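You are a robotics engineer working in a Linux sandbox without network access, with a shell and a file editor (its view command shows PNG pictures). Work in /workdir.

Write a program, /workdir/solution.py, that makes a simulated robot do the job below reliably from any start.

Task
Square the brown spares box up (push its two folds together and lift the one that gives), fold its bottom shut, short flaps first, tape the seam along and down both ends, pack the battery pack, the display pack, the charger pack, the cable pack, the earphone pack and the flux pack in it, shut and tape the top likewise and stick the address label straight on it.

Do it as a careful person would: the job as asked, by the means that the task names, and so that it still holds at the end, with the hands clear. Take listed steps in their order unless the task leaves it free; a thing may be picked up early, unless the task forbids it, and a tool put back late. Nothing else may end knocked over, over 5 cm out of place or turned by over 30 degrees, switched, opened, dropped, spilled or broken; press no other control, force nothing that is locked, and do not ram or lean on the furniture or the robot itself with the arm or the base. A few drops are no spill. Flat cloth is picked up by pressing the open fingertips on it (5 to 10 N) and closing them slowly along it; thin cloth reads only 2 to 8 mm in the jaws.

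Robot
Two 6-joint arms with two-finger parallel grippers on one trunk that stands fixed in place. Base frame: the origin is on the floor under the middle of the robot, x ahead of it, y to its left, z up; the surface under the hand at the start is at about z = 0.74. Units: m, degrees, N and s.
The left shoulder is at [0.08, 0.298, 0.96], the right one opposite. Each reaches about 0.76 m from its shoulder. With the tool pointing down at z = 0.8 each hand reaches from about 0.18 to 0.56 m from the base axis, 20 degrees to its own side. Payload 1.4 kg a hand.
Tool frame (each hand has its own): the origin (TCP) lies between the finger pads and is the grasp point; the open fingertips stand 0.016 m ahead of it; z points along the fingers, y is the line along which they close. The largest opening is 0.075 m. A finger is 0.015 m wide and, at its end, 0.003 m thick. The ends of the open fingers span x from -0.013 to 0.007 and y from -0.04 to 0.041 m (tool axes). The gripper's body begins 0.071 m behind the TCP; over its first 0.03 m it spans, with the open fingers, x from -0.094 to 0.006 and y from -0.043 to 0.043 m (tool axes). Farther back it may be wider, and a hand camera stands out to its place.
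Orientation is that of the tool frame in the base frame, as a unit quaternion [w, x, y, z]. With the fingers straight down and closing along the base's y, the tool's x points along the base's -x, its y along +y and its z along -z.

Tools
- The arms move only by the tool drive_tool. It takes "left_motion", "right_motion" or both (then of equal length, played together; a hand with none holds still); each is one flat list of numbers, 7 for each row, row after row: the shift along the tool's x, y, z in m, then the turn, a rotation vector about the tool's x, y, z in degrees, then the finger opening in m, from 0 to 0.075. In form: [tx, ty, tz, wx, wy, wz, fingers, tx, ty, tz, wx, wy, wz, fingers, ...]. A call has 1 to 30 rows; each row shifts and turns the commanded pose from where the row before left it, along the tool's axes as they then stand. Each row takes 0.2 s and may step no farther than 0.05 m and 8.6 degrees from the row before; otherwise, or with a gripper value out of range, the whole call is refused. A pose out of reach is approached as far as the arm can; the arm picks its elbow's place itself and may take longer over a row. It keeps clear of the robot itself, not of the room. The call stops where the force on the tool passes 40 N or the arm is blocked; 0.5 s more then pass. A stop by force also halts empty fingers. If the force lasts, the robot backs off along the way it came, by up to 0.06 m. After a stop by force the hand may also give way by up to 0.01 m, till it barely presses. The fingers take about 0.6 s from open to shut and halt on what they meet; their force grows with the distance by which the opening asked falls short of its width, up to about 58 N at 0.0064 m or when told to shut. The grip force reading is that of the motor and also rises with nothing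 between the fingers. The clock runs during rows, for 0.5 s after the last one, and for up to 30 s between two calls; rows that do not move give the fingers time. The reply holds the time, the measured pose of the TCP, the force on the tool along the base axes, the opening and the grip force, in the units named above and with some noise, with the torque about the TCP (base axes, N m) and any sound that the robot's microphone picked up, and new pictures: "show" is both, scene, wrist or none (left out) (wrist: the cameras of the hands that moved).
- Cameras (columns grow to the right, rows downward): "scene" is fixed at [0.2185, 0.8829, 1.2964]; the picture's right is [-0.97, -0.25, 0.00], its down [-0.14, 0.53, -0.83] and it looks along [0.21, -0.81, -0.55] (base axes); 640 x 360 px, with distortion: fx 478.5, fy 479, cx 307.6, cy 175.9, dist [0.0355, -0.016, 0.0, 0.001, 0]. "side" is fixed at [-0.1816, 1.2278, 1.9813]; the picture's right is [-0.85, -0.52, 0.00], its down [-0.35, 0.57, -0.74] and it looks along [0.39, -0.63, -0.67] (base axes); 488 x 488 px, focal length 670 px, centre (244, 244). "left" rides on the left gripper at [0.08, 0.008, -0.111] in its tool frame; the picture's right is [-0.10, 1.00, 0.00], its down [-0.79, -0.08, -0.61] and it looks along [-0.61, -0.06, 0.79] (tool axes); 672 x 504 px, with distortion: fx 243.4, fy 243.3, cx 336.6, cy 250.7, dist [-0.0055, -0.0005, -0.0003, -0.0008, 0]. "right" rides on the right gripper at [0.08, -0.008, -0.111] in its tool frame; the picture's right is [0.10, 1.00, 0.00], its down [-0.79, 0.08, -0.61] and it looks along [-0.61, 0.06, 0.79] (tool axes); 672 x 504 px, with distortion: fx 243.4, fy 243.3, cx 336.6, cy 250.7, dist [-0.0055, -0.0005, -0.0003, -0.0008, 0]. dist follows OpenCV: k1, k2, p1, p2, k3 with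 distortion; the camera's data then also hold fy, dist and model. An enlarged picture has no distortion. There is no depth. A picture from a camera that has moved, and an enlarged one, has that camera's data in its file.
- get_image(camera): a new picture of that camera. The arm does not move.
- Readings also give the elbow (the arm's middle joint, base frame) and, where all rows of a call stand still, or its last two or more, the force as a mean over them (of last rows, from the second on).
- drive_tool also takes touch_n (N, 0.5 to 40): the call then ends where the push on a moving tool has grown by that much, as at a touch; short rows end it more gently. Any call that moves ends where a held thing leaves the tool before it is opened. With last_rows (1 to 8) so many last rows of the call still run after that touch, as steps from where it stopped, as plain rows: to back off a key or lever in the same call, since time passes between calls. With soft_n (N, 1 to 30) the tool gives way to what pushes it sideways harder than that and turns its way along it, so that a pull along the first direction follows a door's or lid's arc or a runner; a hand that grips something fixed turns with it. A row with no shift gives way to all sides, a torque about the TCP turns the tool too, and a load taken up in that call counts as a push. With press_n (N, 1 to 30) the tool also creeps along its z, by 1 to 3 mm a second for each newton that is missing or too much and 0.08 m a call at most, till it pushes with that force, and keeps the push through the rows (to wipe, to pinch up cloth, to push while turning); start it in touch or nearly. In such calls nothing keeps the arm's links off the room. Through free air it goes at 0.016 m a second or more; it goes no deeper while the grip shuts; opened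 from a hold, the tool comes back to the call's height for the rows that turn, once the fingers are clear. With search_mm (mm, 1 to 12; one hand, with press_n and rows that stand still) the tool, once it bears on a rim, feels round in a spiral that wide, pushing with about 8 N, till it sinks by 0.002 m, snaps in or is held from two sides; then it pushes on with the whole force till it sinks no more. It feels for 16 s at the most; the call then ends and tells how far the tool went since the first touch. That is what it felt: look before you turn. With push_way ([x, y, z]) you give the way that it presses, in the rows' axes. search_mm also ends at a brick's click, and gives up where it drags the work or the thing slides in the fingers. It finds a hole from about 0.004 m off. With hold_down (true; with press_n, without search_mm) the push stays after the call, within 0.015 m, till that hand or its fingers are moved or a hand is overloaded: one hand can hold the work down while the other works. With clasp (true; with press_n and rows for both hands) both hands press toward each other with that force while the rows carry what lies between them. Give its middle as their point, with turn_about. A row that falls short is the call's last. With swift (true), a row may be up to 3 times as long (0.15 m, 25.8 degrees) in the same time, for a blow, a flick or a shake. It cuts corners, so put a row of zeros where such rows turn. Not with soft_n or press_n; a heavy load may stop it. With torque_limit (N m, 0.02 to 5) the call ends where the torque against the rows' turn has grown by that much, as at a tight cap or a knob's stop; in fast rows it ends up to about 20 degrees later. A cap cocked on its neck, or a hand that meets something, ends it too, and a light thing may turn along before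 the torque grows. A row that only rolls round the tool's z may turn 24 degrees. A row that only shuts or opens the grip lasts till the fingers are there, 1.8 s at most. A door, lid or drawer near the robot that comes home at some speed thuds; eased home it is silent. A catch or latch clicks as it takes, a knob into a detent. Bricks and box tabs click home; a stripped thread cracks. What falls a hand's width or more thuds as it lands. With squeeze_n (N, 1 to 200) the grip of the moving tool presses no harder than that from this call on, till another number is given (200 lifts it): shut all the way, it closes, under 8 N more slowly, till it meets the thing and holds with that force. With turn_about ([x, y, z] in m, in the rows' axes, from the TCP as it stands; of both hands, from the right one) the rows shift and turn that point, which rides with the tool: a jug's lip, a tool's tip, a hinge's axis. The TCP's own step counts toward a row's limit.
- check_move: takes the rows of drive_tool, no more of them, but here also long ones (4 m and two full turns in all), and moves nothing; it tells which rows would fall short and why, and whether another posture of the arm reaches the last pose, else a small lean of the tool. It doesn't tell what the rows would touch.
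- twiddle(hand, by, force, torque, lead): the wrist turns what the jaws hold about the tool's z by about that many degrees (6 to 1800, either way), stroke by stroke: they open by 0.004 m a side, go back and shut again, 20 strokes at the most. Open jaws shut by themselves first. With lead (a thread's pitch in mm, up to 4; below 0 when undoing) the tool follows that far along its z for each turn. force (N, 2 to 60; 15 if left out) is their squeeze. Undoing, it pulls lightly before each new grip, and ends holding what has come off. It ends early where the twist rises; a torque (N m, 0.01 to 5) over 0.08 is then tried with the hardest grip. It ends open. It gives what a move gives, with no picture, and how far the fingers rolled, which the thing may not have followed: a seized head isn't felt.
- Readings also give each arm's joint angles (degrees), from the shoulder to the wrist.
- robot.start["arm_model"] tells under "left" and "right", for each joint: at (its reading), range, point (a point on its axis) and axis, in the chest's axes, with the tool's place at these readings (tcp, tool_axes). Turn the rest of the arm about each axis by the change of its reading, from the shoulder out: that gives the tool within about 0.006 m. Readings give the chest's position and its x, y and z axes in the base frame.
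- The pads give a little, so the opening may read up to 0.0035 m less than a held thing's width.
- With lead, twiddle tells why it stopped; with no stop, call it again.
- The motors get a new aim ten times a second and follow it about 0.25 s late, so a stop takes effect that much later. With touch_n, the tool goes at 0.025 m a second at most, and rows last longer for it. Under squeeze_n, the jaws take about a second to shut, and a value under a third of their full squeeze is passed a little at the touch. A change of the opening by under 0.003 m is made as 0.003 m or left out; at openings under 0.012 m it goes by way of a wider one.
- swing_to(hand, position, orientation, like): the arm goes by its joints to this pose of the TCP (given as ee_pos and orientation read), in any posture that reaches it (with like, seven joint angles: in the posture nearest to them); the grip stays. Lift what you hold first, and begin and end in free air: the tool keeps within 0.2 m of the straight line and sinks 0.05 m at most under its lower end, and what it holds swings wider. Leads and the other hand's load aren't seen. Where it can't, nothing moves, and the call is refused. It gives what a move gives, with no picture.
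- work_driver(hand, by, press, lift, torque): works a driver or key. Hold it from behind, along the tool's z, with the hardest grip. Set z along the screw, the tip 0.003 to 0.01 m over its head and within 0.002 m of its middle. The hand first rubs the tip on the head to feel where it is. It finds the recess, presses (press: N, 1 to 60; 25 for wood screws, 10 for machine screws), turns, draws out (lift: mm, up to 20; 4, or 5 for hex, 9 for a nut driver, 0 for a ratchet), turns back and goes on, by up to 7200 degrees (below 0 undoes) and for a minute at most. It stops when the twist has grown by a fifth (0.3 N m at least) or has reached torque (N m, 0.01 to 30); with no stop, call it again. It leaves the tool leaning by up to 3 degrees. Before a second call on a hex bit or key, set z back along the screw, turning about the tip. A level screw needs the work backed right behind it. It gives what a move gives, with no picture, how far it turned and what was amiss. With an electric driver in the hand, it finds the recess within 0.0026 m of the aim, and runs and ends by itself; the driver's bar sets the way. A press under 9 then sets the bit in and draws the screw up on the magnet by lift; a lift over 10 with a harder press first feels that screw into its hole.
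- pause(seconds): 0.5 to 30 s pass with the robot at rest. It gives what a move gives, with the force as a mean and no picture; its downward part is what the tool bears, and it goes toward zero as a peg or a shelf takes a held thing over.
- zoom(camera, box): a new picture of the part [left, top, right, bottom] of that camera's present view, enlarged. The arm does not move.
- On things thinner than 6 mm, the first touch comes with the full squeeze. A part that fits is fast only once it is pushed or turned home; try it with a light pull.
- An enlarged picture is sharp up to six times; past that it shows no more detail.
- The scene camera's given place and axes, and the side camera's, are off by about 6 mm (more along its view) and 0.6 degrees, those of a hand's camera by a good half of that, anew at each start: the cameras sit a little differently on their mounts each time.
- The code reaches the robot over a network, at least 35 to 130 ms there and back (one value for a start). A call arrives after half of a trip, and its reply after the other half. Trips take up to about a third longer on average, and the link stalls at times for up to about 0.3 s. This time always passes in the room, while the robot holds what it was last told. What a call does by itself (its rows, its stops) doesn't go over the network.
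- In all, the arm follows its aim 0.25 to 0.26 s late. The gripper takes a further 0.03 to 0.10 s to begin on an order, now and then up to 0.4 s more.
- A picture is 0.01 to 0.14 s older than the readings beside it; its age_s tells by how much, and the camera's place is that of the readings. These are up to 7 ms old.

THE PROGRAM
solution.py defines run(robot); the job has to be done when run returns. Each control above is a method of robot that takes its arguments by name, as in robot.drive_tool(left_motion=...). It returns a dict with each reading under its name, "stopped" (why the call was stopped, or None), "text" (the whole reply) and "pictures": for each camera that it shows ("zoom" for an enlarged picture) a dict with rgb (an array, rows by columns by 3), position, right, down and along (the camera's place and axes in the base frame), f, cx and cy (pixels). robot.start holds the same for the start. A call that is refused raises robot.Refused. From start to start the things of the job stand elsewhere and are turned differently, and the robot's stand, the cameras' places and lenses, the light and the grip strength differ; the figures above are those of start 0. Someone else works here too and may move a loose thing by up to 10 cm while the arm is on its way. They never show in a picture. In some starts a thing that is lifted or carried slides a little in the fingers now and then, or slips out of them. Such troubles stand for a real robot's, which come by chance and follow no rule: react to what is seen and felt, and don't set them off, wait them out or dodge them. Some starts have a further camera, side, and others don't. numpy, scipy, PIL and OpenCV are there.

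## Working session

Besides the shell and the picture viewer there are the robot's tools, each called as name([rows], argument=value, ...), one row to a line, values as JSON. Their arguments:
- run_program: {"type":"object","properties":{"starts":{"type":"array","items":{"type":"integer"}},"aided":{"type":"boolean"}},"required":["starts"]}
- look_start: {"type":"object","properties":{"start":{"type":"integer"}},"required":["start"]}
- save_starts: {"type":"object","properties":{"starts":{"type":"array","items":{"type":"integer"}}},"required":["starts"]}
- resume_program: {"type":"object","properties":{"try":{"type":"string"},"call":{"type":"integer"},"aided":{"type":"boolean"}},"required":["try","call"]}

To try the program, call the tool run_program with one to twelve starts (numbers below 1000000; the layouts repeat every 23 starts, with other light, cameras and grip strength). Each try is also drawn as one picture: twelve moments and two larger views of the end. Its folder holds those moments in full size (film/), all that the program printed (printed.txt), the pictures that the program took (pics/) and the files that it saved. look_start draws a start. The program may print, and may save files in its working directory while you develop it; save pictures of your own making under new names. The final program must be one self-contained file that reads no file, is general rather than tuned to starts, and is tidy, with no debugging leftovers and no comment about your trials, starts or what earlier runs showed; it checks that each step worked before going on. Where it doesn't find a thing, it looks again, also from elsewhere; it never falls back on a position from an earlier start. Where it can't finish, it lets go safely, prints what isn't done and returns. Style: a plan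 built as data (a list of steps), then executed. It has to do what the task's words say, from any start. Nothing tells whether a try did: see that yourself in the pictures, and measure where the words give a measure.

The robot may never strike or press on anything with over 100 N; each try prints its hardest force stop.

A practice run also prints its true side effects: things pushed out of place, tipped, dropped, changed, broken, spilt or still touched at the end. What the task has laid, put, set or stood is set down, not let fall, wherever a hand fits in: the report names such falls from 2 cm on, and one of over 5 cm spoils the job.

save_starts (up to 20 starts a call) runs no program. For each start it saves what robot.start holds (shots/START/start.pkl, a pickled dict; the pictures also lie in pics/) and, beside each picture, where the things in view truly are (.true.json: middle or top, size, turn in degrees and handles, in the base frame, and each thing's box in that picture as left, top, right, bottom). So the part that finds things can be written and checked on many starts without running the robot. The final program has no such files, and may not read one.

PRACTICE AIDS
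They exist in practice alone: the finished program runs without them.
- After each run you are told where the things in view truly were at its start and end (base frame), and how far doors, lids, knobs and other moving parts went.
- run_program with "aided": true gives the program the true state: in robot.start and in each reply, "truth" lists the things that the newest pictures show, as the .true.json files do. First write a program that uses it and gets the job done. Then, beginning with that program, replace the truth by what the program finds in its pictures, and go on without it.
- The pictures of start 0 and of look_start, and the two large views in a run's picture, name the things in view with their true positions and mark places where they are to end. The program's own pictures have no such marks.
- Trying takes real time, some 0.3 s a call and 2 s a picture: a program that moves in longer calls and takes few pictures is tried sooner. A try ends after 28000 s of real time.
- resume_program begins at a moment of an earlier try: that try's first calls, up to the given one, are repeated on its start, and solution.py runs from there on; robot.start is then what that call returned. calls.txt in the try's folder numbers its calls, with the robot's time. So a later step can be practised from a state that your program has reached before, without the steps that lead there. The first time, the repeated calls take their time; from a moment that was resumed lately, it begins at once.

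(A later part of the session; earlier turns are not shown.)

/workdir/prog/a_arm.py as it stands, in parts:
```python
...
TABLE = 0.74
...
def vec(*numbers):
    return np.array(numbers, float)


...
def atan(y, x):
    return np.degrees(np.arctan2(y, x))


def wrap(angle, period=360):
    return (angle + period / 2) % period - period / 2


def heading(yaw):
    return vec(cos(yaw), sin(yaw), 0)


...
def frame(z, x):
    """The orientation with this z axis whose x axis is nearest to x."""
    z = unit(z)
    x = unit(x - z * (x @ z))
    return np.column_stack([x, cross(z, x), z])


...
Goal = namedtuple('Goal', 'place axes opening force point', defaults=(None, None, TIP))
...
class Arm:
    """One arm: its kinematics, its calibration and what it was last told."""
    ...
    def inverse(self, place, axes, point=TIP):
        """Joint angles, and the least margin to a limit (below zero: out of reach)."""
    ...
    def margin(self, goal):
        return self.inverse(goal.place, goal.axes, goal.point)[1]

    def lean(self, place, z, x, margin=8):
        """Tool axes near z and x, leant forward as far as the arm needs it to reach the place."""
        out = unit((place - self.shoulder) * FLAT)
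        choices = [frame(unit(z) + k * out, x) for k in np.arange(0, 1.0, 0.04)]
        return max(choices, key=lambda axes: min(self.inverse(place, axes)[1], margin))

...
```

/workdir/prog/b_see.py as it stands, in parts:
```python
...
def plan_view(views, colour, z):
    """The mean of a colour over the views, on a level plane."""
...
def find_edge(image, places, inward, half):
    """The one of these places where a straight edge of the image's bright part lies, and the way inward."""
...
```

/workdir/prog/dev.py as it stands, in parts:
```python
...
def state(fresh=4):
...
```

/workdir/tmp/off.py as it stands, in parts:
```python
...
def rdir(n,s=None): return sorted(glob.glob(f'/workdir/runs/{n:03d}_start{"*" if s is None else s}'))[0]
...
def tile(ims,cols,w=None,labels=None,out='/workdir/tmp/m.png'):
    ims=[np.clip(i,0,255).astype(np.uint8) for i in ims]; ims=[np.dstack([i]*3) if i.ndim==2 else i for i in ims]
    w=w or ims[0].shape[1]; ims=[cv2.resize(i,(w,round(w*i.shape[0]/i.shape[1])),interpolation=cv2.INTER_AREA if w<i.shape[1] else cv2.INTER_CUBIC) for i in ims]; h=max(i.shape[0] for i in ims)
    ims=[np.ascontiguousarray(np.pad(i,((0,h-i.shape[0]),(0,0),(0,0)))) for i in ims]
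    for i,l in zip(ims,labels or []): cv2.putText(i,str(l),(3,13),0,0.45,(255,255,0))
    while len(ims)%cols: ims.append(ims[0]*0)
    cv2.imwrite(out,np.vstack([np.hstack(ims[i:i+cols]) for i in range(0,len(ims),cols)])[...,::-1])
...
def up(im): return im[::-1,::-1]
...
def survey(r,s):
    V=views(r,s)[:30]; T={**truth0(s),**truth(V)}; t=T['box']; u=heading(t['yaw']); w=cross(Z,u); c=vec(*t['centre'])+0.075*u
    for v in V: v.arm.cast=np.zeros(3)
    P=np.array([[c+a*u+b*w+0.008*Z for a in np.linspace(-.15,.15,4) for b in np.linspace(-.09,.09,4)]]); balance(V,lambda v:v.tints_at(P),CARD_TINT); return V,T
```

run_program(starts=[3,7,14,15,17,20,21,22], aided=true)

```text
start 3: the program ran to its end; ended at 91 s after 50 calls; force stops 0; side effects: none; picture: runs/061_start3/film.png
truly, at the start (base frame, m): brown spares box middle [0.339, 0.038, 0.742], turned -88.0 degrees; battery pack middle [0.455, 0.322, 0.751], turned -152.0 degrees; brown spares box inside top [0.297, 0.037, 0.818], turned -88.0 degrees; display pack middle [0.283, 0.263, 0.752], turned -77.0 degrees; charger pack middle [0.233, 0.391, 0.758], turned 167.0 degrees; cable pack middle [0.542, 0.142, 0.754], turned -8.0 degrees; earphone pack middle [0.355, 0.357, 0.755], turned -95.0 degrees; flux pack middle [0.587, 0.302, 0.756], turned 104.0 degrees; address label middle [0.495, -0.447, 0.815], turned -90.0 degrees; brown spares box front bottom flap middle [0.253, 0.036, 0.742], turned to 0.0 degrees (shut 90.0, open 0.0); brown spares box left bottom flap middle [0.255, 0.071, 0.748], turned to 0.0 degrees (shut 90.0, open 0.0); brown spares box left wall middle [0.338, 0.073, 0.748], turned to 2.0 degrees (shut 90.0, open 0.0); brown spares box back bottom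 flap middle [0.257, -0.114, 0.751], turned to 0.0 degrees (shut 90.0, open 0.0); brown spares box back wall middle [0.344, -0.112, 0.751], turned to 178.0 degrees (shut 90.0, open 0.0); brown spares box left top flap middle [0.42, 0.076, 0.748], turned to 0.0 degrees (shut 90.0, open 0.0); brown spares box front top flap middle [0.425, 0.041, 0.742], turned to 0.0 degrees (shut 90.0, open 0.0)
truly, at the end (base frame, m): brown spares box middle [0.339, 0.038, 0.742], turned -88.0 degrees; battery pack middle [0.455, 0.322, 0.751], turned -152.0 degrees; brown spares box inside top [0.297, 0.037, 0.818], turned -88.0 degrees; display pack middle [0.283, 0.263, 0.752], turned -77.0 degrees; charger pack middle [0.233, 0.391, 0.758], turned 167.0 degrees; cable pack middle [0.542, 0.142, 0.754], turned -8.0 degrees; earphone pack middle [0.355, 0.357, 0.755], turned -95.0 degrees; flux pack middle [0.587, 0.302, 0.756], turned 104.0 degrees; address label middle [0.495, -0.447, 0.815], turned -90.0 degrees; brown spares box back wall middle [0.344, -0.112, 0.751], turned to 178.0 degrees (shut 90.0, open 0.0); red tape gun middle [0.383, -0.299, 0.769], turned 2.0 degrees; brown spares box back top flap middle [0.43, -0.109, 0.751], turned to 0.0 degrees (shut 90.0, open 0.0); brown spares box left wall middle [0.338, 0.073, 0.748], turned to 2.0 degrees (shut 90.0, open 0.0); brown spares box back bottom flap middle [0.257, -0.114, 0.751], turned to 0.0 degrees (shut 90.0, open 0.0); brown spares box left bottom flap middle [0.255, 0.071, 0.748], turned to 0.0 degrees (shut 90.0, open 0.0); brown spares box left top flap middle [0.42, 0.076, 0.748], turned to 0.0 degrees (shut 90.0, open 0.0)
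truly, parts that move: brown spares box front bottom flap turns from 90 (shut) to 0 (open) degrees: 0 at the start, 0 to 0 on the way, 0 at the end; brown spares box left bottom flap turns from 90 (shut) to 0 (open) degrees: 0 at the start, 0 to 0 on the way, 0 at the end; brown spares box left wall turns from 90 (shut) to 0 (open) degrees: 2 at the start, 2 to 2 on the way, 2 at the end; brown spares box back bottom flap turns from 90 (shut) to 0 (open) degrees: 0 at the start, 0 to 0 on the way, 0 at the end; brown spares box back wall turns from 90 (shut) to 0 (open) degrees: 178 at the start, 178 to 178 on the way, 178 at the end; brown spares box left top flap turns from 90 (shut) to 0 (open) degrees: 0 at the start, 0 to 0 on the way, 0 at the end; brown spares box front top flap turns from 90 (shut) to 0 (open) degrees: 0 at the start, 0 to 0 on the way, 0 at the end; brown spares box back top flap turns from 90 (shut) to 0 (open) degrees: 0 at the start, 0 to 0 on the way, 0 at the end

start 7: the program ran to its end; ended at 93 s after 53 calls; force stops 0; side effects: none; picture: runs/061_start7/film.png
truly, at the start (base frame, m): brown spares box middle [0.36, 0.105, 0.742], turned -90.0 degrees; battery pack middle [0.23, 0.282, 0.751], turned -3.0 degrees; brown spares box inside top [0.318, 0.105, 0.818], turned -90.0 degrees; display pack middle [0.28, 0.461, 0.752], turned 34.0 degrees; charger pack middle [0.562, 0.052, 0.758], turned -112.0 degrees; cable pack middle [0.519, 0.193, 0.754], turned 179.0 degrees; earphone pack middle [0.546, -0.048, 0.755], turned 59.0 degrees; flux pack middle [0.316, 0.253, 0.756], turned 139.0 degrees; address label middle [0.495, -0.397, 0.815], turned -90.0 degrees; brown spares box back bottom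 flap middle [0.274, -0.045, 0.751], turned to 0.0 degrees (shut 90.0, open 0.0); brown spares box left bottom flap middle [0.278, 0.14, 0.748], turned to 0.0 degrees (shut 90.0, open 0.0); brown spares box left wall middle [0.36, 0.14, 0.748], turned to 2.0 degrees (shut 90.0, open 0.0); brown spares box back wall middle [0.36, -0.045, 0.751], turned to 178.0 degrees (shut 90.0, open 0.0); brown spares box front bottom flap middle [0.274, 0.105, 0.742], turned to 0.0 degrees (shut 90.0, open 0.0); brown spares box left top flap middle [0.442, 0.14, 0.748], turned to 0.0 degrees (shut 90.0, open 0.0); brown spares box back top flap middle [0.446, -0.045, 0.751], turned to 0.0 degrees (shut 90.0, open 0.0)
truly, at the end (base frame, m): brown spares box middle [0.36, 0.105, 0.742], turned -90.0 degrees; battery pack middle [0.23, 0.282, 0.751], turned -3.0 degrees; brown spares box inside top [0.318, 0.105, 0.818], turned -90.0 degrees; display pack middle [0.28, 0.461, 0.752], turned 34.0 degrees; charger pack middle [0.562, 0.052, 0.758], turned -112.0 degrees; cable pack middle [0.519, 0.193, 0.754], turned 179.0 degrees; earphone pack middle [0.546, -0.048, 0.755], turned 59.0 degrees; flux pack middle [0.316, 0.253, 0.756], turned 139.0 degrees; address label middle [0.495, -0.397, 0.815], turned -90.0 degrees; red tape gun middle [0.384, -0.249, 0.769], turned 2.0 degrees; brown spares box back wall middle [0.36, -0.045, 0.751], turned to 178.0 degrees (shut 90.0, open 0.0); brown spares box left wall middle [0.36, 0.14, 0.748], turned to 2.0 degrees (shut 90.0, open 0.0); brown spares box left bottom flap middle [0.278, 0.14, 0.748], turned to 0.0 degrees (shut 90.0, open 0.0); brown spares box back top flap middle [0.446, -0.045, 0.751], turned to 0.0 degrees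 (shut 90.0, open 0.0); brown spares box front bottom flap middle [0.274, 0.105, 0.742], turned to 0.0 degrees (shut 90.0, open 0.0); brown spares box back bottom flap middle [0.274, -0.045, 0.751], turned to 0.0 degrees (shut 90.0, open 0.0)
truly, parts that move: brown spares box back bottom flap turns from 90 (shut) to 0 (open) degrees: 0 at the start, 0 to 0 on the way, 0 at the end; brown spares box left bottom flap turns from 90 (shut) to 0 (open) degrees: 0 at the start, 0 to 0 on the way, 0 at the end; brown spares box left wall turns from 90 (shut) to 0 (open) degrees: 2 at the start, 2 to 2 on the way, 2 at the end; brown spares box back wall turns from 90 (shut) to 0 (open) degrees: 178 at the start, 178 to 178 on the way, 178 at the end; brown spares box front bottom flap turns from 90 (shut) to 0 (open) degrees: 0 at the start, 0 to 0 on the way, 0 at the end; brown spares box left top flap turns from 90 (shut) to 0 (open) degrees: 0 at the start, 0 to 0 on the way, 0 at the end; brown spares box back top flap turns from 90 (shut) to 0 (open) degrees: 0 at the start, 0 to 0 on the way, 0 at the end; brown spares box front top flap turns from 90 (shut) to 0 (open) degrees: 0 at the start, 0 to 0 on the way, 0 at the end

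start 14: the program ran to its end; ended at 90 s after 51 calls; force stops 0; side effects: none; picture: runs/061_start14/film.png
truly, at the start (base frame, m): brown spares box middle [0.488, 0.125, 0.742], turned -71.0 degrees; battery pack middle [0.342, 0.348, 0.751], turned 138.0 degrees; brown spares box inside top [0.448, 0.111, 0.818], turned -71.0 degrees; display pack middle [0.436, 0.552, 0.752], turned -14.0 degrees; charger pack middle [0.562, 0.31, 0.758], turned 115.0 degrees; cable pack middle [0.7, 0.348, 0.754], turned -23.0 degrees; earphone pack middle [0.658, 0.217, 0.755], turned -105.0 degrees; flux pack middle [0.465, 0.403, 0.756], turned 120.0 degrees; address label middle [0.717, -0.316, 0.815], turned -119.0 degrees; brown spares box back bottom flap middle [0.455, -0.045, 0.751], turned to 0.0 degrees (shut 90.0, open 0.0); brown spares box front bottom flap middle [0.406, 0.097, 0.742], turned to 0.0 degrees (shut 90.0, open 0.0); brown spares box right bottom flap middle [0.47, -0.077, 0.744], turned to -0.0 degrees (shut 90.0, open 0.0); brown spares box left bottom flap middle [0.399, 0.132, 0.748], turned to 0.0 degrees (shut 90.0, open 0.0); brown spares box left wall middle [0.477, 0.158, 0.748], turned to 2.0 degrees (shut 90.0, open 0.0); brown spares box back wall middle [0.537, -0.017, 0.751], turned to 178.0 degrees (shut 90.0, open 0.0); brown spares box left top flap middle [0.555, 0.185, 0.748], turned to 0.0 degrees (shut 90.0, open 0.0)
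truly, at the end (base frame, m): brown spares box middle [0.488, 0.125, 0.742], turned -71.0 degrees; battery pack middle [0.342, 0.348, 0.751], turned 138.0 degrees; brown spares box inside top [0.448, 0.111, 0.818], turned -71.0 degrees; display pack middle [0.436, 0.552, 0.752], turned -14.0 degrees; charger pack middle [0.562, 0.31, 0.758], turned 115.0 degrees; cable pack middle [0.7, 0.348, 0.754], turned -23.0 degrees; earphone pack middle [0.658, 0.217, 0.755], turned -105.0 degrees; flux pack middle [0.465, 0.403, 0.756], turned 120.0 degrees; address label middle [0.717, -0.316, 0.815], turned -119.0 degrees; red tape gun middle [0.487, -0.201, 0.769], turned 0.0 degrees; brown spares box left bottom flap middle [0.399, 0.132, 0.748], turned to 0.0 degrees (shut 90.0, open 0.0); brown spares box back bottom flap middle [0.455, -0.045, 0.751], turned to 0.0 degrees (shut 90.0, open 0.0); brown spares box front bottom flap middle [0.406, 0.097, 0.742], turned to 0.0 degrees (shut 90.0, open 0.0); brown spares box left wall middle [0.477, 0.158, 0.748], turned to 2.0 degrees (shut 90.0, open 0.0); brown spares box back wall middle [0.537, -0.017, 0.751], turned to 178.0 degrees (shut 90.0, open 0.0); brown spares box left top flap middle [0.555, 0.185, 0.748], turned to 0.0 degrees (shut 90.0, open 0.0)
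truly, parts that move: brown spares box back bottom flap turns from 90 (shut) to 0 (open) degrees: 0 at the start, 0 to 0 on the way, 0 at the end; brown spares box front bottom flap turns from 90 (shut) to 0 (open) degrees: 0 at the start, 0 to 0 on the way, 0 at the end; brown spares box right bottom flap turns from 90 (shut) to 0 (open) degrees: -0 at the start, -0 to -0 on the way, -0 at the end; brown spares box left bottom flap turns from 90 (shut) to 0 (open) degrees: 0 at the start, 0 to 0 on the way, 0 at the end; brown spares box left wall turns from 90 (shut) to 0 (open) degrees: 2 at the start, 2 to 2 on the way, 2 at the end; brown spares box back wall turns from 90 (shut) to 0 (open) degrees: 178 at the start, 178 to 178 on the way, 178 at the end; brown spares box left top flap turns from 90 (shut) to 0 (open) degrees: 0 at the start, 0 to 0 on the way, 0 at the end; brown spares box front top flap turns from 90 (shut) to 0 (open) degrees: 0 at the start, 0 to 0 on the way, 0 at the end

start 15: the program ran to its end; ended at 95 s after 51 calls; force stops 0; side effects: none; picture: runs/061_start15/film.png
truly, at the start (base frame, m): brown spares box middle [0.291, 0.045, 0.742], turned -82.0 degrees; battery pack middle [0.225, 0.256, 0.751], turned 152.0 degrees; brown spares box inside top [0.25, 0.039, 0.818], turned -82.0 degrees; display pack middle [0.292, 0.354, 0.752], turned -86.0 degrees; charger pack middle [0.503, 0.237, 0.758], turned 2.0 degrees; cable pack middle [0.375, 0.263, 0.754], turned -150.0 degrees; earphone pack middle [0.554, 0.403, 0.755], turned -114.0 degrees; flux pack middle [0.473, 0.057, 0.756], turned -135.0 degrees; address label middle [0.622, -0.381, 0.815], turned -114.0 degrees; brown spares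 box back wall middle [0.313, -0.104, 0.751], turned to 178.0 degrees (shut 90.0, open 0.0); brown spares box back bottom flap middle [0.227, -0.116, 0.751], turned to 0.0 degrees (shut 90.0, open 0.0); brown spares box front bottom flap middle [0.206, 0.032, 0.742], turned to 0.0 degrees (shut 90.0, open 0.0); brown spares box left wall middle [0.286, 0.08, 0.748], turned to 2.0 degrees (shut 90.0, open 0.0); brown spares box left bottom flap middle [0.205, 0.068, 0.748], turned to 0.0 degrees (shut 90.0, open 0.0); brown spares box back top flap middle [0.398, -0.091, 0.751], turned to 0.0 degrees (shut 90.0, open 0.0); brown spares box front top flap middle [0.377, 0.057, 0.742], turned to 0.0 degrees (shut 90.0, open 0.0)
truly, at the end (base frame, m): brown spares box middle [0.291, 0.045, 0.742], turned -82.0 degrees; battery pack middle [0.225, 0.256, 0.751], turned 152.0 degrees; brown spares box inside top [0.25, 0.039, 0.818], turned -82.0 degrees; display pack middle [0.292, 0.354, 0.752], turned -86.0 degrees; charger pack middle [0.503, 0.237, 0.758], turned 2.0 degrees; cable pack middle [0.375, 0.263, 0.754], turned -150.0 degrees; earphone pack middle [0.554, 0.403, 0.755], turned -114.0 degrees; flux pack middle [0.473, 0.057, 0.756], turned -135.0 degrees; address label middle [0.622, -0.381, 0.815], turned -114.0 degrees; brown spares box back top flap middle [0.398, -0.091, 0.751], turned to 0.0 degrees (shut 90.0, open 0.0); brown spares box right top flap middle [0.399, -0.127, 0.744], turned to -0.0 degrees (shut 90.0, open 0.0); red tape gun middle [0.375, -0.305, 0.769], turned 23.0 degrees; brown spares box back wall middle [0.313, -0.104, 0.751], turned to 178.0 degrees (shut 90.0, open 0.0); brown spares box left top flap middle [0.368, 0.091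, 0.748], turned to 0.0 degrees (shut 90.0, open 0.0); brown spares box left wall middle [0.286, 0.08, 0.748], turned to 2.0 degrees (shut 90.0, open 0.0); brown spares box front top flap middle [0.377, 0.057, 0.742], turned to 0.0 degrees (shut 90.0, open 0.0)
truly, parts that move: brown spares box back wall turns from 90 (shut) to 0 (open) degrees: 178 at the start, 178 to 178 on the way, 178 at the end; brown spares box back bottom flap turns from 90 (shut) to 0 (open) degrees: 0 at the start, 0 to 0 on the way, 0 at the end; brown spares box front bottom flap turns from 90 (shut) to 0 (open) degrees: 0 at the start, 0 to 0 on the way, 0 at the end; brown spares box left wall turns from 90 (shut) to 0 (open) degrees: 2 at the start, 2 to 2 on the way, 2 at the end; brown spares box left bottom flap turns from 90 (shut) to 0 (open) degrees: 0 at the start, 0 to 0 on the way, 0 at the end; brown spares box back top flap turns from 90 (shut) to 0 (open) degrees: 0 at the start, 0 to 0 on the way, 0 at the end; brown spares box front top flap turns from 90 (shut) to 0 (open) degrees: 0 at the start, 0 to 0 on the way, 0 at the end; brown spares box right top flap turns from 90 (shut) to 0 (open) degrees: -0 at the start, -0 to -0 on the way, -0 at the end

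start 17: the program ran to its end; ended at 101 s after 52 calls; force stops 0; side effects: none; picture: runs/061_start17/film.png
truly, at the start (base frame, m): brown spares box middle [0.321, 0.142, 0.742], turned -90.0 degrees; battery pack middle [0.205, 0.386, 0.751], turned 101.0 degrees; brown spares box inside top [0.279, 0.142, 0.818], turned -90.0 degrees; display pack middle [0.535, 0.414, 0.752], turned -12.0 degrees; charger pack middle [0.33, 0.335, 0.758], turned -167.0 degrees; cable pack middle [0.312, 0.49, 0.754], turned -54.0 degrees; earphone pack middle [0.505, 0.163, 0.755], turned -76.0 degrees; flux pack middle [0.496, 0.296, 0.756], turned -151.0 degrees; address label middle [0.473, -0.356, 0.815], turned -89.0 degrees; brown spares box back bottom flap middle [0.234, -0.008, 0.751], turned to 0.0 degrees (shut 90.0, open 0.0); brown spares box back wall middle [0.32, -0.008, 0.751], turned to 178.0 degrees (shut 90.0, open 0.0); brown spares box front bottom flap middle [0.234, 0.142, 0.742], turned to 0.0 degrees (shut 90.0, open 0.0); brown spares box back top flap middle [0.407, -0.009, 0.751], turned to 0.0 degrees (shut 90.0, open 0.0); brown spares box left bottom flap middle [0.238, 0.177, 0.748], turned to 0.0 degrees (shut 90.0, open 0.0); brown spares box left wall middle [0.321, 0.177, 0.748], turned to 2.0 degrees (shut 90.0, open 0.0); brown spares box front top flap middle [0.407, 0.141, 0.742], turned to 0.0 degrees (shut 90.0, open 0.0)
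truly, at the end (base frame, m): brown spares box middle [0.321, 0.142, 0.742], turned -90.0 degrees; battery pack middle [0.205, 0.386, 0.751], turned 101.0 degrees; brown spares box inside top [0.279, 0.142, 0.818], turned -90.0 degrees; display pack middle [0.535, 0.414, 0.752], turned -12.0 degrees; charger pack middle [0.33, 0.335, 0.758], turned -167.0 degrees; cable pack middle [0.312, 0.49, 0.754], turned -54.0 degrees; earphone pack middle [0.505, 0.163, 0.755], turned -76.0 degrees; flux pack middle [0.496, 0.296, 0.756], turned -151.0 degrees; address label middle [0.473, -0.356, 0.815], turned -89.0 degrees; red tape gun middle [0.368, -0.199, 0.769], turned 2.0 degrees; brown spares box left wall middle [0.321, 0.177, 0.748], turned to 2.0 degrees (shut 90.0, open 0.0); brown spares box left top flap middle [0.403, 0.176, 0.748], turned to 0.0 degrees (shut 90.0, open 0.0); brown spares box front top flap middle [0.407, 0.141, 0.742], turned to 0.0 degrees (shut 90.0, open 0.0); brown spares box left bottom flap middle [0.238, 0.177, 0.748], turned to 0.0 degrees (shut 90.0, open 0.0); brown spares box front bottom flap middle [0.234, 0.142, 0.742], turned to 0.0 degrees (shut 90.0, open 0.0); brown spares box back wall middle [0.32, -0.008, 0.751], turned to 178.0 degrees (shut 90.0, open 0.0)
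truly, parts that move: brown spares box back bottom flap turns from 90 (shut) to 0 (open) degrees: 0 at the start, 0 to 0 on the way, 0 at the end; brown spares box back wall turns from 90 (shut) to 0 (open) degrees: 178 at the start, 178 to 178 on the way, 178 at the end; brown spares box front bottom flap turns from 90 (shut) to 0 (open) degrees: 0 at the start, 0 to 0 on the way, 0 at the end; brown spares box back top flap turns from 90 (shut) to 0 (open) degrees: 0 at the start, 0 to 0 on the way, 0 at the end; brown spares box left bottom flap turns from 90 (shut) to 0 (open) degrees: 0 at the start, 0 to 0 on the way, 0 at the end; brown spares box left wall turns from 90 (shut) to 0 (open) degrees: 2 at the start, 2 to 2 on the way, 2 at the end; brown spares box front top flap turns from 90 (shut) to 0 (open) degrees: 0 at the start, 0 to 0 on the way, 0 at the end; brown spares box left top flap turns from 90 (shut) to 0 (open) degrees: 0 at the start, 0 to 0 on the way, 0 at the end

start 20: the program ran to its end; ended at 92 s after 50 calls; force stops 0; side effects: none; picture: runs/061_start20/film.png
truly, at the start (base frame, m): battery pack middle [0.302, 0.26, 0.751], turned -49.0 degrees; brown spares box inside top [0.263, 0.035, 0.818], turned -11.0 degrees; display pack middle [0.232, 0.398, 0.752], turned 173.0 degrees; charger pack middle [0.42, 0.289, 0.758], turned -93.0 degrees; cable pack middle [0.604, 0.397, 0.754], turned -44.0 degrees; earphone pack middle [0.308, 0.47, 0.755], turned -89.0 degrees; flux pack middle [0.375, 0.364, 0.756], turned 156.0 degrees; address label middle [0.313, -0.404, 0.815], turned -88.0 degrees; brown spares box left bottom flap middle [0.221, 0.002, 0.748], turned to 0.0 degrees (shut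 90.0, open 0.0); brown spares box front bottom flap middle [0.255, -0.009, 0.742], turned to 0.0 degrees (shut 90.0, open 0.0); brown spares box left wall middle [0.237, 0.083, 0.748], turned to 2.0 degrees (shut 90.0, open 0.0); brown spares box back bottom flap middle [0.402, -0.037, 0.751], turned to 0.0 degrees (shut 90.0, open 0.0); brown spares box back wall middle [0.418, 0.048, 0.751], turned to 178.0 degrees (shut 90.0, open 0.0); brown spares box left top flap middle [0.252, 0.164, 0.748], turned to 0.0 degrees (shut 90.0, open 0.0); brown spares box front top flap middle [0.287, 0.161, 0.742], turned to 0.0 degrees (shut 90.0, open 0.0); brown spares box back top flap middle [0.435, 0.133, 0.751], turned to 0.0 degrees (shut 90.0, open 0.0)
truly, at the end (base frame, m): battery pack middle [0.302, 0.26, 0.751], turned -49.0 degrees; brown spares box inside top [0.263, 0.035, 0.818], turned -11.0 degrees; display pack middle [0.232, 0.398, 0.752], turned 173.0 degrees; charger pack middle [0.42, 0.289, 0.758], turned -93.0 degrees; cable pack middle [0.604, 0.397, 0.754], turned -44.0 degrees; earphone pack middle [0.308, 0.47, 0.755], turned -89.0 degrees; flux pack middle [0.375, 0.364, 0.756], turned 156.0 degrees; address label middle [0.313, -0.404, 0.815], turned -88.0 degrees; red tape gun middle [0.395, -0.229, 0.769], turned -6.0 degrees; brown spares box back bottom flap middle [0.402, -0.037, 0.751], turned to 0.0 degrees (shut 90.0, open 0.0); label feeder middle [0.339, -0.403, 0.777], turned -88.0 degrees; brown spares box back wall middle [0.418, 0.048, 0.751], turned to 178.0 degrees (shut 90.0, open 0.0); brown spares box left bottom flap middle [0.221, 0.002, 0.748], turned to 0.0 degrees (shut 90.0, open 0.0); brown spares box back top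 flap middle [0.435, 0.133, 0.751], turned to 0.0 degrees (shut 90.0, open 0.0); brown spares box front top flap middle [0.287, 0.161, 0.742], turned to 0.0 degrees (shut 90.0, open 0.0); brown spares box right top flap middle [0.468, 0.122, 0.744], turned to -0.0 degrees (shut 90.0, open 0.0)
truly, parts that move: brown spares box left bottom flap turns from 90 (shut) to 0 (open) degrees: 0 at the start, 0 to 0 on the way, 0 at the end; brown spares box front bottom flap turns from 90 (shut) to 0 (open) degrees: 0 at the start, 0 to 0 on the way, 0 at the end; brown spares box left wall turns from 90 (shut) to 0 (open) degrees: 2 at the start, 2 to 2 on the way, 2 at the end; brown spares box back bottom flap turns from 90 (shut) to 0 (open) degrees: 0 at the start, 0 to 0 on the way, 0 at the end; brown spares box back wall turns from 90 (shut) to 0 (open) degrees: 178 at the start, 178 to 178 on the way, 178 at the end; brown spares box left top flap turns from 90 (shut) to 0 (open) degrees: 0 at the start, 0 to 0 on the way, 0 at the end; brown spares box front top flap turns from 90 (shut) to 0 (open) degrees: 0 at the start, 0 to 0 on the way, 0 at the end; brown spares box back top flap turns from 90 (shut) to 0 (open) degrees: 0 at the start, 0 to 0 on the way, 0 at the end

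start 21: the program ran to its end; ended at 81 s after 51 calls; force stops 0; side effects: none; picture: runs/061_start21/film.png
truly, at the start (base frame, m): brown spares box middle [0.392, 0.034, 0.742], turned -55.0 degrees; battery pack middle [0.307, 0.254, 0.751], turned -109.0 degrees; brown spares box inside top [0.358, 0.009, 0.818], turned -55.0 degrees; display pack middle [0.303, 0.37, 0.752], turned 80.0 degrees; charger pack middle [0.578, 0.062, 0.758], turned 112.0 degrees; cable pack middle [0.626, 0.32, 0.754], turned -119.0 degrees; earphone pack middle [0.59, 0.165, 0.755], turned -59.0 degrees; flux pack middle [0.535, 0.281, 0.756], turned 99.0 degrees; address label middle [0.67, -0.432, 0.815], turned -58.0 degrees; brown spares box left bottom flap middle [0.305, 0.015, 0.748], turned to 0.0 degrees (shut 90.0, open 0.0); brown spares box front bottom flap middle [0.322, -0.016, 0.742], turned to 0.0 degrees (shut 90.0, open 0.0); brown spares box left top flap middle [0.44, 0.11, 0.748], turned to 0.0 degrees (shut 90.0, open 0.0); brown spares box left wall middle [0.372, 0.062, 0.748], turned to 2.0 degrees (shut 90.0, open 0.0); brown spares box back bottom flap middle [0.408, -0.139, 0.751], turned to 0.0 degrees (shut 90.0, open 0.0); brown spares box front top flap middle [0.463, 0.083, 0.742], turned to 0.0 degrees (shut 90.0, open 0.0); brown spares box back wall middle [0.479, -0.089, 0.751], turned to 178.0 degrees (shut 90.0, open 0.0)
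truly, at the end (base frame, m): brown spares box middle [0.392, 0.034, 0.742], turned -55.0 degrees; battery pack middle [0.307, 0.254, 0.751], turned -109.0 degrees; brown spares box inside top [0.358, 0.009, 0.818], turned -55.0 degrees; display pack middle [0.303, 0.37, 0.752], turned 80.0 degrees; charger pack middle [0.578, 0.062, 0.758], turned 112.0 degrees; cable pack middle [0.626, 0.32, 0.754], turned -119.0 degrees; earphone pack middle [0.59, 0.165, 0.755], turned -59.0 degrees; flux pack middle [0.535, 0.281, 0.756], turned 99.0 degrees; address label middle [0.67, -0.432, 0.815], turned -58.0 degrees; brown spares box back bottom flap middle [0.408, -0.139, 0.751], turned to 0.0 degrees (shut 90.0, open 0.0); brown spares box back wall middle [0.479, -0.089, 0.751], turned to 178.0 degrees (shut 90.0, open 0.0); brown spares box front bottom flap middle [0.322, -0.016, 0.742], turned to 0.0 degrees (shut 90.0, open 0.0); red tape gun middle [0.421, -0.343, 0.769], turned -13.0 degrees; brown spares box left bottom flap middle [0.305, 0.015, 0.748], turned to 0.0 degrees (shut 90.0, open 0.0); brown spares box back top flap middle [0.549, -0.039, 0.751], turned to 0.0 degrees (shut 90.0, open 0.0); brown spares box left wall middle [0.372, 0.062, 0.748], turned to 2.0 degrees (shut 90.0, open 0.0)
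truly, parts that move: brown spares box left bottom flap turns from 90 (shut) to 0 (open) degrees: 0 at the start, 0 to 0 on the way, 0 at the end; brown spares box front bottom flap turns from 90 (shut) to 0 (open) degrees: 0 at the start, 0 to 0 on the way, 0 at the end; brown spares box left top flap turns from 90 (shut) to 0 (open) degrees: 0 at the start, 0 to 0 on the way, 0 at the end; brown spares box left wall turns from 90 (shut) to 0 (open) degrees: 2 at the start, 2 to 2 on the way, 2 at the end; brown spares box back bottom flap turns from 90 (shut) to 0 (open) degrees: 0 at the start, 0 to 0 on the way, 0 at the end; brown spares box front top flap turns from 90 (shut) to 0 (open) degrees: 0 at the start, 0 to 0 on the way, 0 at the end; brown spares box back wall turns from 90 (shut) to 0 (open) degrees: 178 at the start, 178 to 178 on the way, 178 at the end; brown spares box back top flap turns from 90 (shut) to 0 (open) degrees: 0 at the start, 0 to 0 on the way, 0 at the end

start 22: the program ran to its end; ended at 102 s after 53 calls; force stops 0; side effects: none; picture: runs/061_start22/film.png
truly, at the start (base frame, m): brown spares box middle [0.46, 0.005, 0.742], turned -90.0 degrees; battery pack middle [0.604, 0.322, 0.751], turned 67.0 degrees; brown spares box inside top [0.418, 0.005, 0.818], turned -90.0 degrees; display pack middle [0.375, 0.304, 0.752], turned 9.0 degrees; charger pack middle [0.541, 0.175, 0.758], turned -10.0 degrees; cable pack middle [0.619, 0.228, 0.754], turned -87.0 degrees; earphone pack middle [0.63, -0.141, 0.755], turned 52.0 degrees; flux pack middle [0.638, 0.062, 0.756], turned -4.0 degrees; address label middle [0.595, -0.497, 0.815], turned -90.0 degrees; brown spares box back bottom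 flap middle [0.374, -0.145, 0.751], turned to 0.0 degrees (shut 90.0, open 0.0); brown spares box front bottom flap middle [0.374, 0.005, 0.742], turned to 0.0 degrees (shut 90.0, open 0.0); brown spares box back wall middle [0.46, -0.145, 0.751], turned to 178.0 degrees (shut 90.0, open 0.0); brown spares box left bottom flap middle [0.378, 0.04, 0.748], turned to 0.0 degrees (shut 90.0, open 0.0); brown spares box left wall middle [0.46, 0.04, 0.748], turned to 2.0 degrees (shut 90.0, open 0.0); brown spares box back top flap middle [0.546, -0.145, 0.751], turned to 0.0 degrees (shut 90.0, open 0.0); brown spares box front top flap middle [0.546, 0.005, 0.742], turned to 0.0 degrees (shut 90.0, open 0.0)
truly, at the end (base frame, m): brown spares box middle [0.46, 0.005, 0.742], turned -90.0 degrees; battery pack middle [0.604, 0.322, 0.751], turned 67.0 degrees; brown spares box inside top [0.418, 0.005, 0.818], turned -90.0 degrees; display pack middle [0.375, 0.304, 0.752], turned 9.0 degrees; charger pack middle [0.541, 0.175, 0.758], turned -10.0 degrees; cable pack middle [0.619, 0.228, 0.754], turned -87.0 degrees; earphone pack middle [0.63, -0.141, 0.755], turned 52.0 degrees; flux pack middle [0.638, 0.062, 0.756], turned -4.0 degrees; address label middle [0.595, -0.497, 0.815], turned -90.0 degrees; brown spares box back bottom flap middle [0.374, -0.145, 0.751], turned to 0.0 degrees (shut 90.0, open 0.0); brown spares box back wall middle [0.46, -0.145, 0.751], turned to 178.0 degrees (shut 90.0, open 0.0); brown spares box left bottom flap middle [0.378, 0.04, 0.748], turned to 0.0 degrees (shut 90.0, open 0.0); brown spares box left wall middle [0.46, 0.04, 0.748], turned to 2.0 degrees (shut 90.0, open 0.0); brown spares box front bottom flap middle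 [0.374, 0.005, 0.742], turned to 0.0 degrees (shut 90.0, open 0.0); brown spares box back top flap middle [0.546, -0.145, 0.751], turned to 0.0 degrees (shut 90.0, open 0.0); red tape gun middle [0.483, -0.349, 0.769], turned 2.0 degrees
truly, parts that move: brown spares box back bottom flap turns from 90 (shut) to 0 (open) degrees: 0 at the start, 0 to 0 on the way, 0 at the end; brown spares box front bottom flap turns from 90 (shut) to 0 (open) degrees: 0 at the start, 0 to 0 on the way, 0 at the end; brown spares box back wall turns from 90 (shut) to 0 (open) degrees: 178 at the start, 178 to 178 on the way, 178 at the end; brown spares box left bottom flap turns from 90 (shut) to 0 (open) degrees: 0 at the start, 0 to 0 on the way, 0 at the end; brown spares box left wall turns from 90 (shut) to 0 (open) degrees: 2 at the start, 2 to 2 on the way, 2 at the end; brown spares box back top flap turns from 90 (shut) to 0 (open) degrees: 0 at the start, 0 to 0 on the way, 0 at the end; brown spares box front top flap turns from 90 (shut) to 0 (open) degrees: 0 at the start, 0 to 0 on the way, 0 at the end; brown spares box right top flap turns from 90 (shut) to 0 (open) degrees: -0 at the start, -0 to -0 on the way, -0 at the end
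```

```bash
cd /workdir && cat >> tmp/off.py <<'E'
import base64,zlib
def saved(n,s=None,step=None):
    L=[l.split() for l in open(rdir(n,s)+'/state.txt')]; l=[l for l in L if step is None or l[0]==str(step)][-1]
    return pickle.loads(zlib.decompress(base64.b64decode(l[2])))
E
cat > tmp/s1.py <<'E'
exec(open('/workdir/tmp/off.py').read())
ims=[]
for s in (3,7,14,15,17,20,21,22):
    S=saved(61,s); J=S['job']; T=S['T']; t=T.get('box') or truth0(s)['box']; c=vec(*t['centre'])+0.075*heading(t['yaw'])
    d=lambda p,k,per:(*((p[:2]-T[k]['centre'][:2])*1000).round().astype(int).tolist(),round(wrap(p[2]-T[k]['yaw'],per)))
    print(s,'e',round(J['edge'],2),'w',round(J['wall'],2),'box',((J['box'][:2]-c[:2])*1000).round(),round(J['box'][2]-t['yaw'],1),'gun',d(J['gun'],'red tape gun',360),'lab',d(J['label'],'address label',180),*[d(p,k+' pack',90 if k=='flux' else 180) for k,p in J['packs'].items()])
    im=np.dstack([J['top']*255]*3); im[~J['table']]*=(1,0.6,0.6); ims.append(up(im))
tile(ims,4)
E
python3 tmp/s1.py; grep -h "done" runs/061*/log.txt | sed 's/.*cpu//' | tr '\n' ' '
```

```text
3 e 0.19 w -0.53 box [7. 4.] 0.2 gun (8, 6, 1) lab (11, 6, 0) (4, 5, 1) (5, 5, 0) (3, 4, 1) (6, 6, 1) (4, 5, 0) (4, 6, -1)
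7 e 0.19 w -0.49 box [ 8. -1.] 0.3 gun (6, 1, 1) lab (10, -1, 0) (7, 0, 0) (6, -2, 0) (8, 1, 0) (9, 0, 1) (9, 0, 0) (8, 0, 0)
14 e 0.28 w -0.44 box [-1. -2.] -0.2 gun (-6, -2, -1) lab (-7, -4, -1) (0, 0, 0) (2, 0, 0) (0, -3, 0) (2, -3, -1) (1, -3, 0) (1, -2, 0)
15 e 0.18 w -0.53 box [1. 1.] 0.2 gun (-3, 4, 0) lab (-1, 3, 0) (0, 3, 0) (1, 3, 0) (1, 2, 0) (0, 3, 0) (1, 3, 0) (1, 2, 0)
17 e 0.14 w -0.44 box [4. 0.] 0.1 gun (3, 4, 0) lab (6, 3, 0) (2, 1, 1) (4, 2, 0) (3, 1, 0) (2, 1, 0) (4, 2, 0) (4, 2, 0)
20 e 0.14 w -0.49 box [ 1. -0.] -0.3 gun (-2, 0, -1) lab (-1, -1, -1) (3, 0, 0) (4, 1, 0) (2, -1, 0) (4, -1, 0) (5, 0, 0) (4, -1, -1)
21 e 0.24 w -0.59 box [ 8. -0.] 0.3 gun (5, 3, -1) lab (7, 1, 0) (7, -1, 1) (6, 0, 1) (8, 1, 0) (8, 1, 1) (9, 0, 0) (8, 0, 0)
22 e 0.27 w -0.59 box [-10.   1.] 0.3 gun (-11, 1, 0) lab (-10, 1, 0) (-9, 3, 0) (-11, 3, 0) (-9, 2, 0) (-9, 3, 0) (-9, 1, 0) (-9, 2, 0)
 5.522  13.61  4.922  13.7  5.541  13.34  5.182  13.02  5.648  12.9  5.406  13.24  6.085  14.77  5.515  14.12 
```

View /workdir/tmp/m.png

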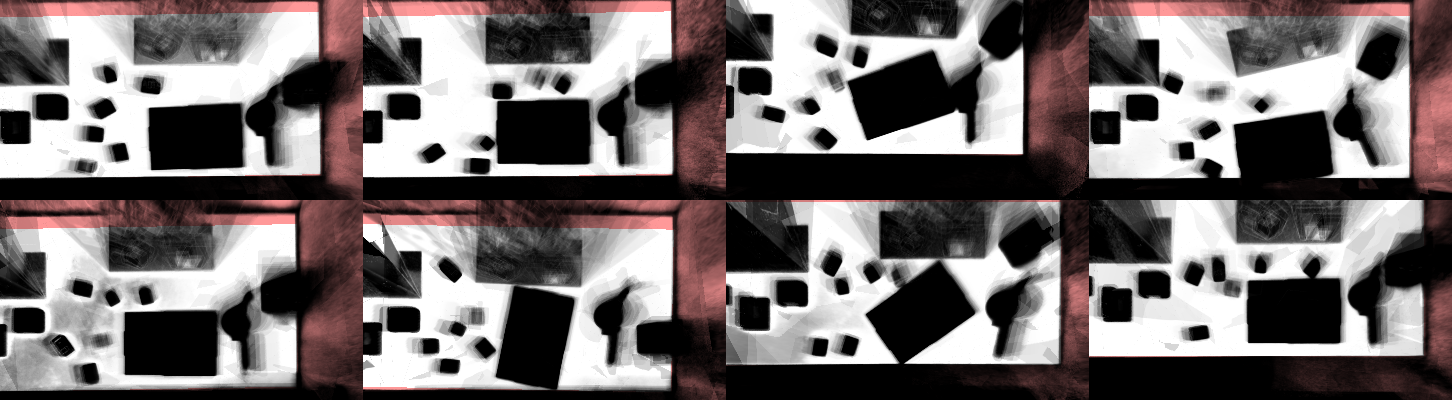

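```bash
cd /workdir
cat > tmp/k6.py <<'E'
exec(open('/workdir/tmp/off.py').read())
L=Arm('left',1)
# margin of the standard grasp over radius, roll and tilt
for r in (0.15,0.18,0.21,0.25,0.3,0.4,0.45,0.48,0.5,0.53,0.56):
    row=[]
    for roll in (0,30,60,90,110):
        x=-heading(roll); ok=[t for t in range(-30,31,5) if min(L.margin(Goal(vec(0.06+r,0.3,0.76+dz),frame(-Z+np.tan(np.radians(t))*x,x))) for dz in (0,0.04))>2]
        row.append(f'{ok[0]:3d}..{ok[-1]:3d}' if ok else '   -    ')
    p=vec(0.06+r,0.3,0.765); A=L.lean(p,-Z,Y)
    print(r,*row,'drag lean',round(atan(A[0,2],-A[2,2])),L.inverse(p,A)[0].round())
for r in (0.6,0.64,0.67,0.7):
    p=vec(0.06+r,0.3,0.765); A=L.lean(p,-Z,Y); print(r,round(atan(A[0,2],-A[2,2])),L.inverse(p,A))
for s in (0,1,2,4,5,6,8,9,10,11):
    V,T=survey(60,s); top=plan_view(V,cream,TABLE); near,way=find_edge(top,[vec(x,0,0) for x in np.arange(0.11,0.48,0.002)],0,0.42); print(s,near[0].round(2),np.round(T['red tape gun']['centre'][:2],2),round(T['red tape gun']['yaw']),end=' | ')
E
python3 tmp/k6.py
```

```text
0.15 -20.. 30 -20.. 30 -30.. 30 -30.. 30 -15.. 30 drag lean 0 [ 16.  -3. 160.  23.  90. -74.]
0.18 -25.. 30 -30.. 30 -30.. 30 -30.. 30 -15.. 30 drag lean 0 [ 14.   3. 154.  23.  90. -76.]
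0.21 -30.. 30 -30.. 30 -30.. 30 -30.. 30 -15.. 30 drag lean 0 [ 12.   9. 147.  24.  90. -78.]
0.25 -30.. 30 -30.. 30 -30.. 30 -30.. 30 -20.. 30 drag lean 0 [ 10.  16. 138.  26.  90. -80.]
0.3 -30.. 30 -30.. 30 -30.. 30 -30.. 30 -20.. 30 drag lean 0 [  8.  24. 126.  31.  90. -82.]
0.4 -30.. 15 -30.. 15 -30.. 30 -30.. 30 -20.. 30 drag lean 0 [  6.  41.  97.  43.  90. -84.]
0.45 -30..  5 -30..  5 -30.. 15 -30.. 30 -20.. 30 drag lean 0 [  6.  50.  78.  51.  90. -84.]
0.48 -30.. -5 -30..  0 -30..  5 -30.. 30 -20.. 30 drag lean 0 [  5.  58.  65.  58.  90. -85.]
0.5 -30.. -5 -30.. -5 -30.. -5 -30.. 30 -20.. 30 drag lean 0 [  5.  63.  53.  63.  90. -85.]
0.53 -30..-15 -30..-15 -30..-15    -       0.. 30 drag lean 2 [  5.  72.  37.  69.  90. -85.]
0.56 -30..-20 -30..-20 -30..-30    -      25.. 30 drag lean 9 [  5.  72.  38.  61.  91. -85.]
0.6 18 (array([  4.6204,  73.3242,  36.4966,  52.4886,  91.4068, -85.5985]), np.float64(8.122398903234851))
0.64 27 (array([  4.5256,  74.4142,  38.1249,  40.0597,  92.0862, -85.983 ]), np.float64(9.61856887450474))
0.67 36 (array([  4.4649,  75.4309,  40.5405,  28.3573,  92.6071, -86.374 ]), np.float64(12.02562856306133))
0.7 44 (array([  4.3853,  79.1095,  38.3914,  18.7522,  93.0354, -86.8335]), np.float64(9.873154170753962))
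0 0.28 [ 0.47 -0.23] 1 | 1 0.19 [ 0.45 -0.28] -6 | 2 0.29 [ 0.49 -0.35] 0 | 4 0.19 [ 0.37 -0.21] -3 | 5 0.28 [ 0.48 -0.29] -9 | 6 0.18 [ 0.36 -0.3 ] 6 | 8 0.22 [ 0.43 -0.24] -4 | 9 0.34 [ 0.51 -0.2 ] 1 | 10 0.18 [ 0.38 -0.24] -2 | 11 0.33 [ 0.54 -0.17] -1 | 
```

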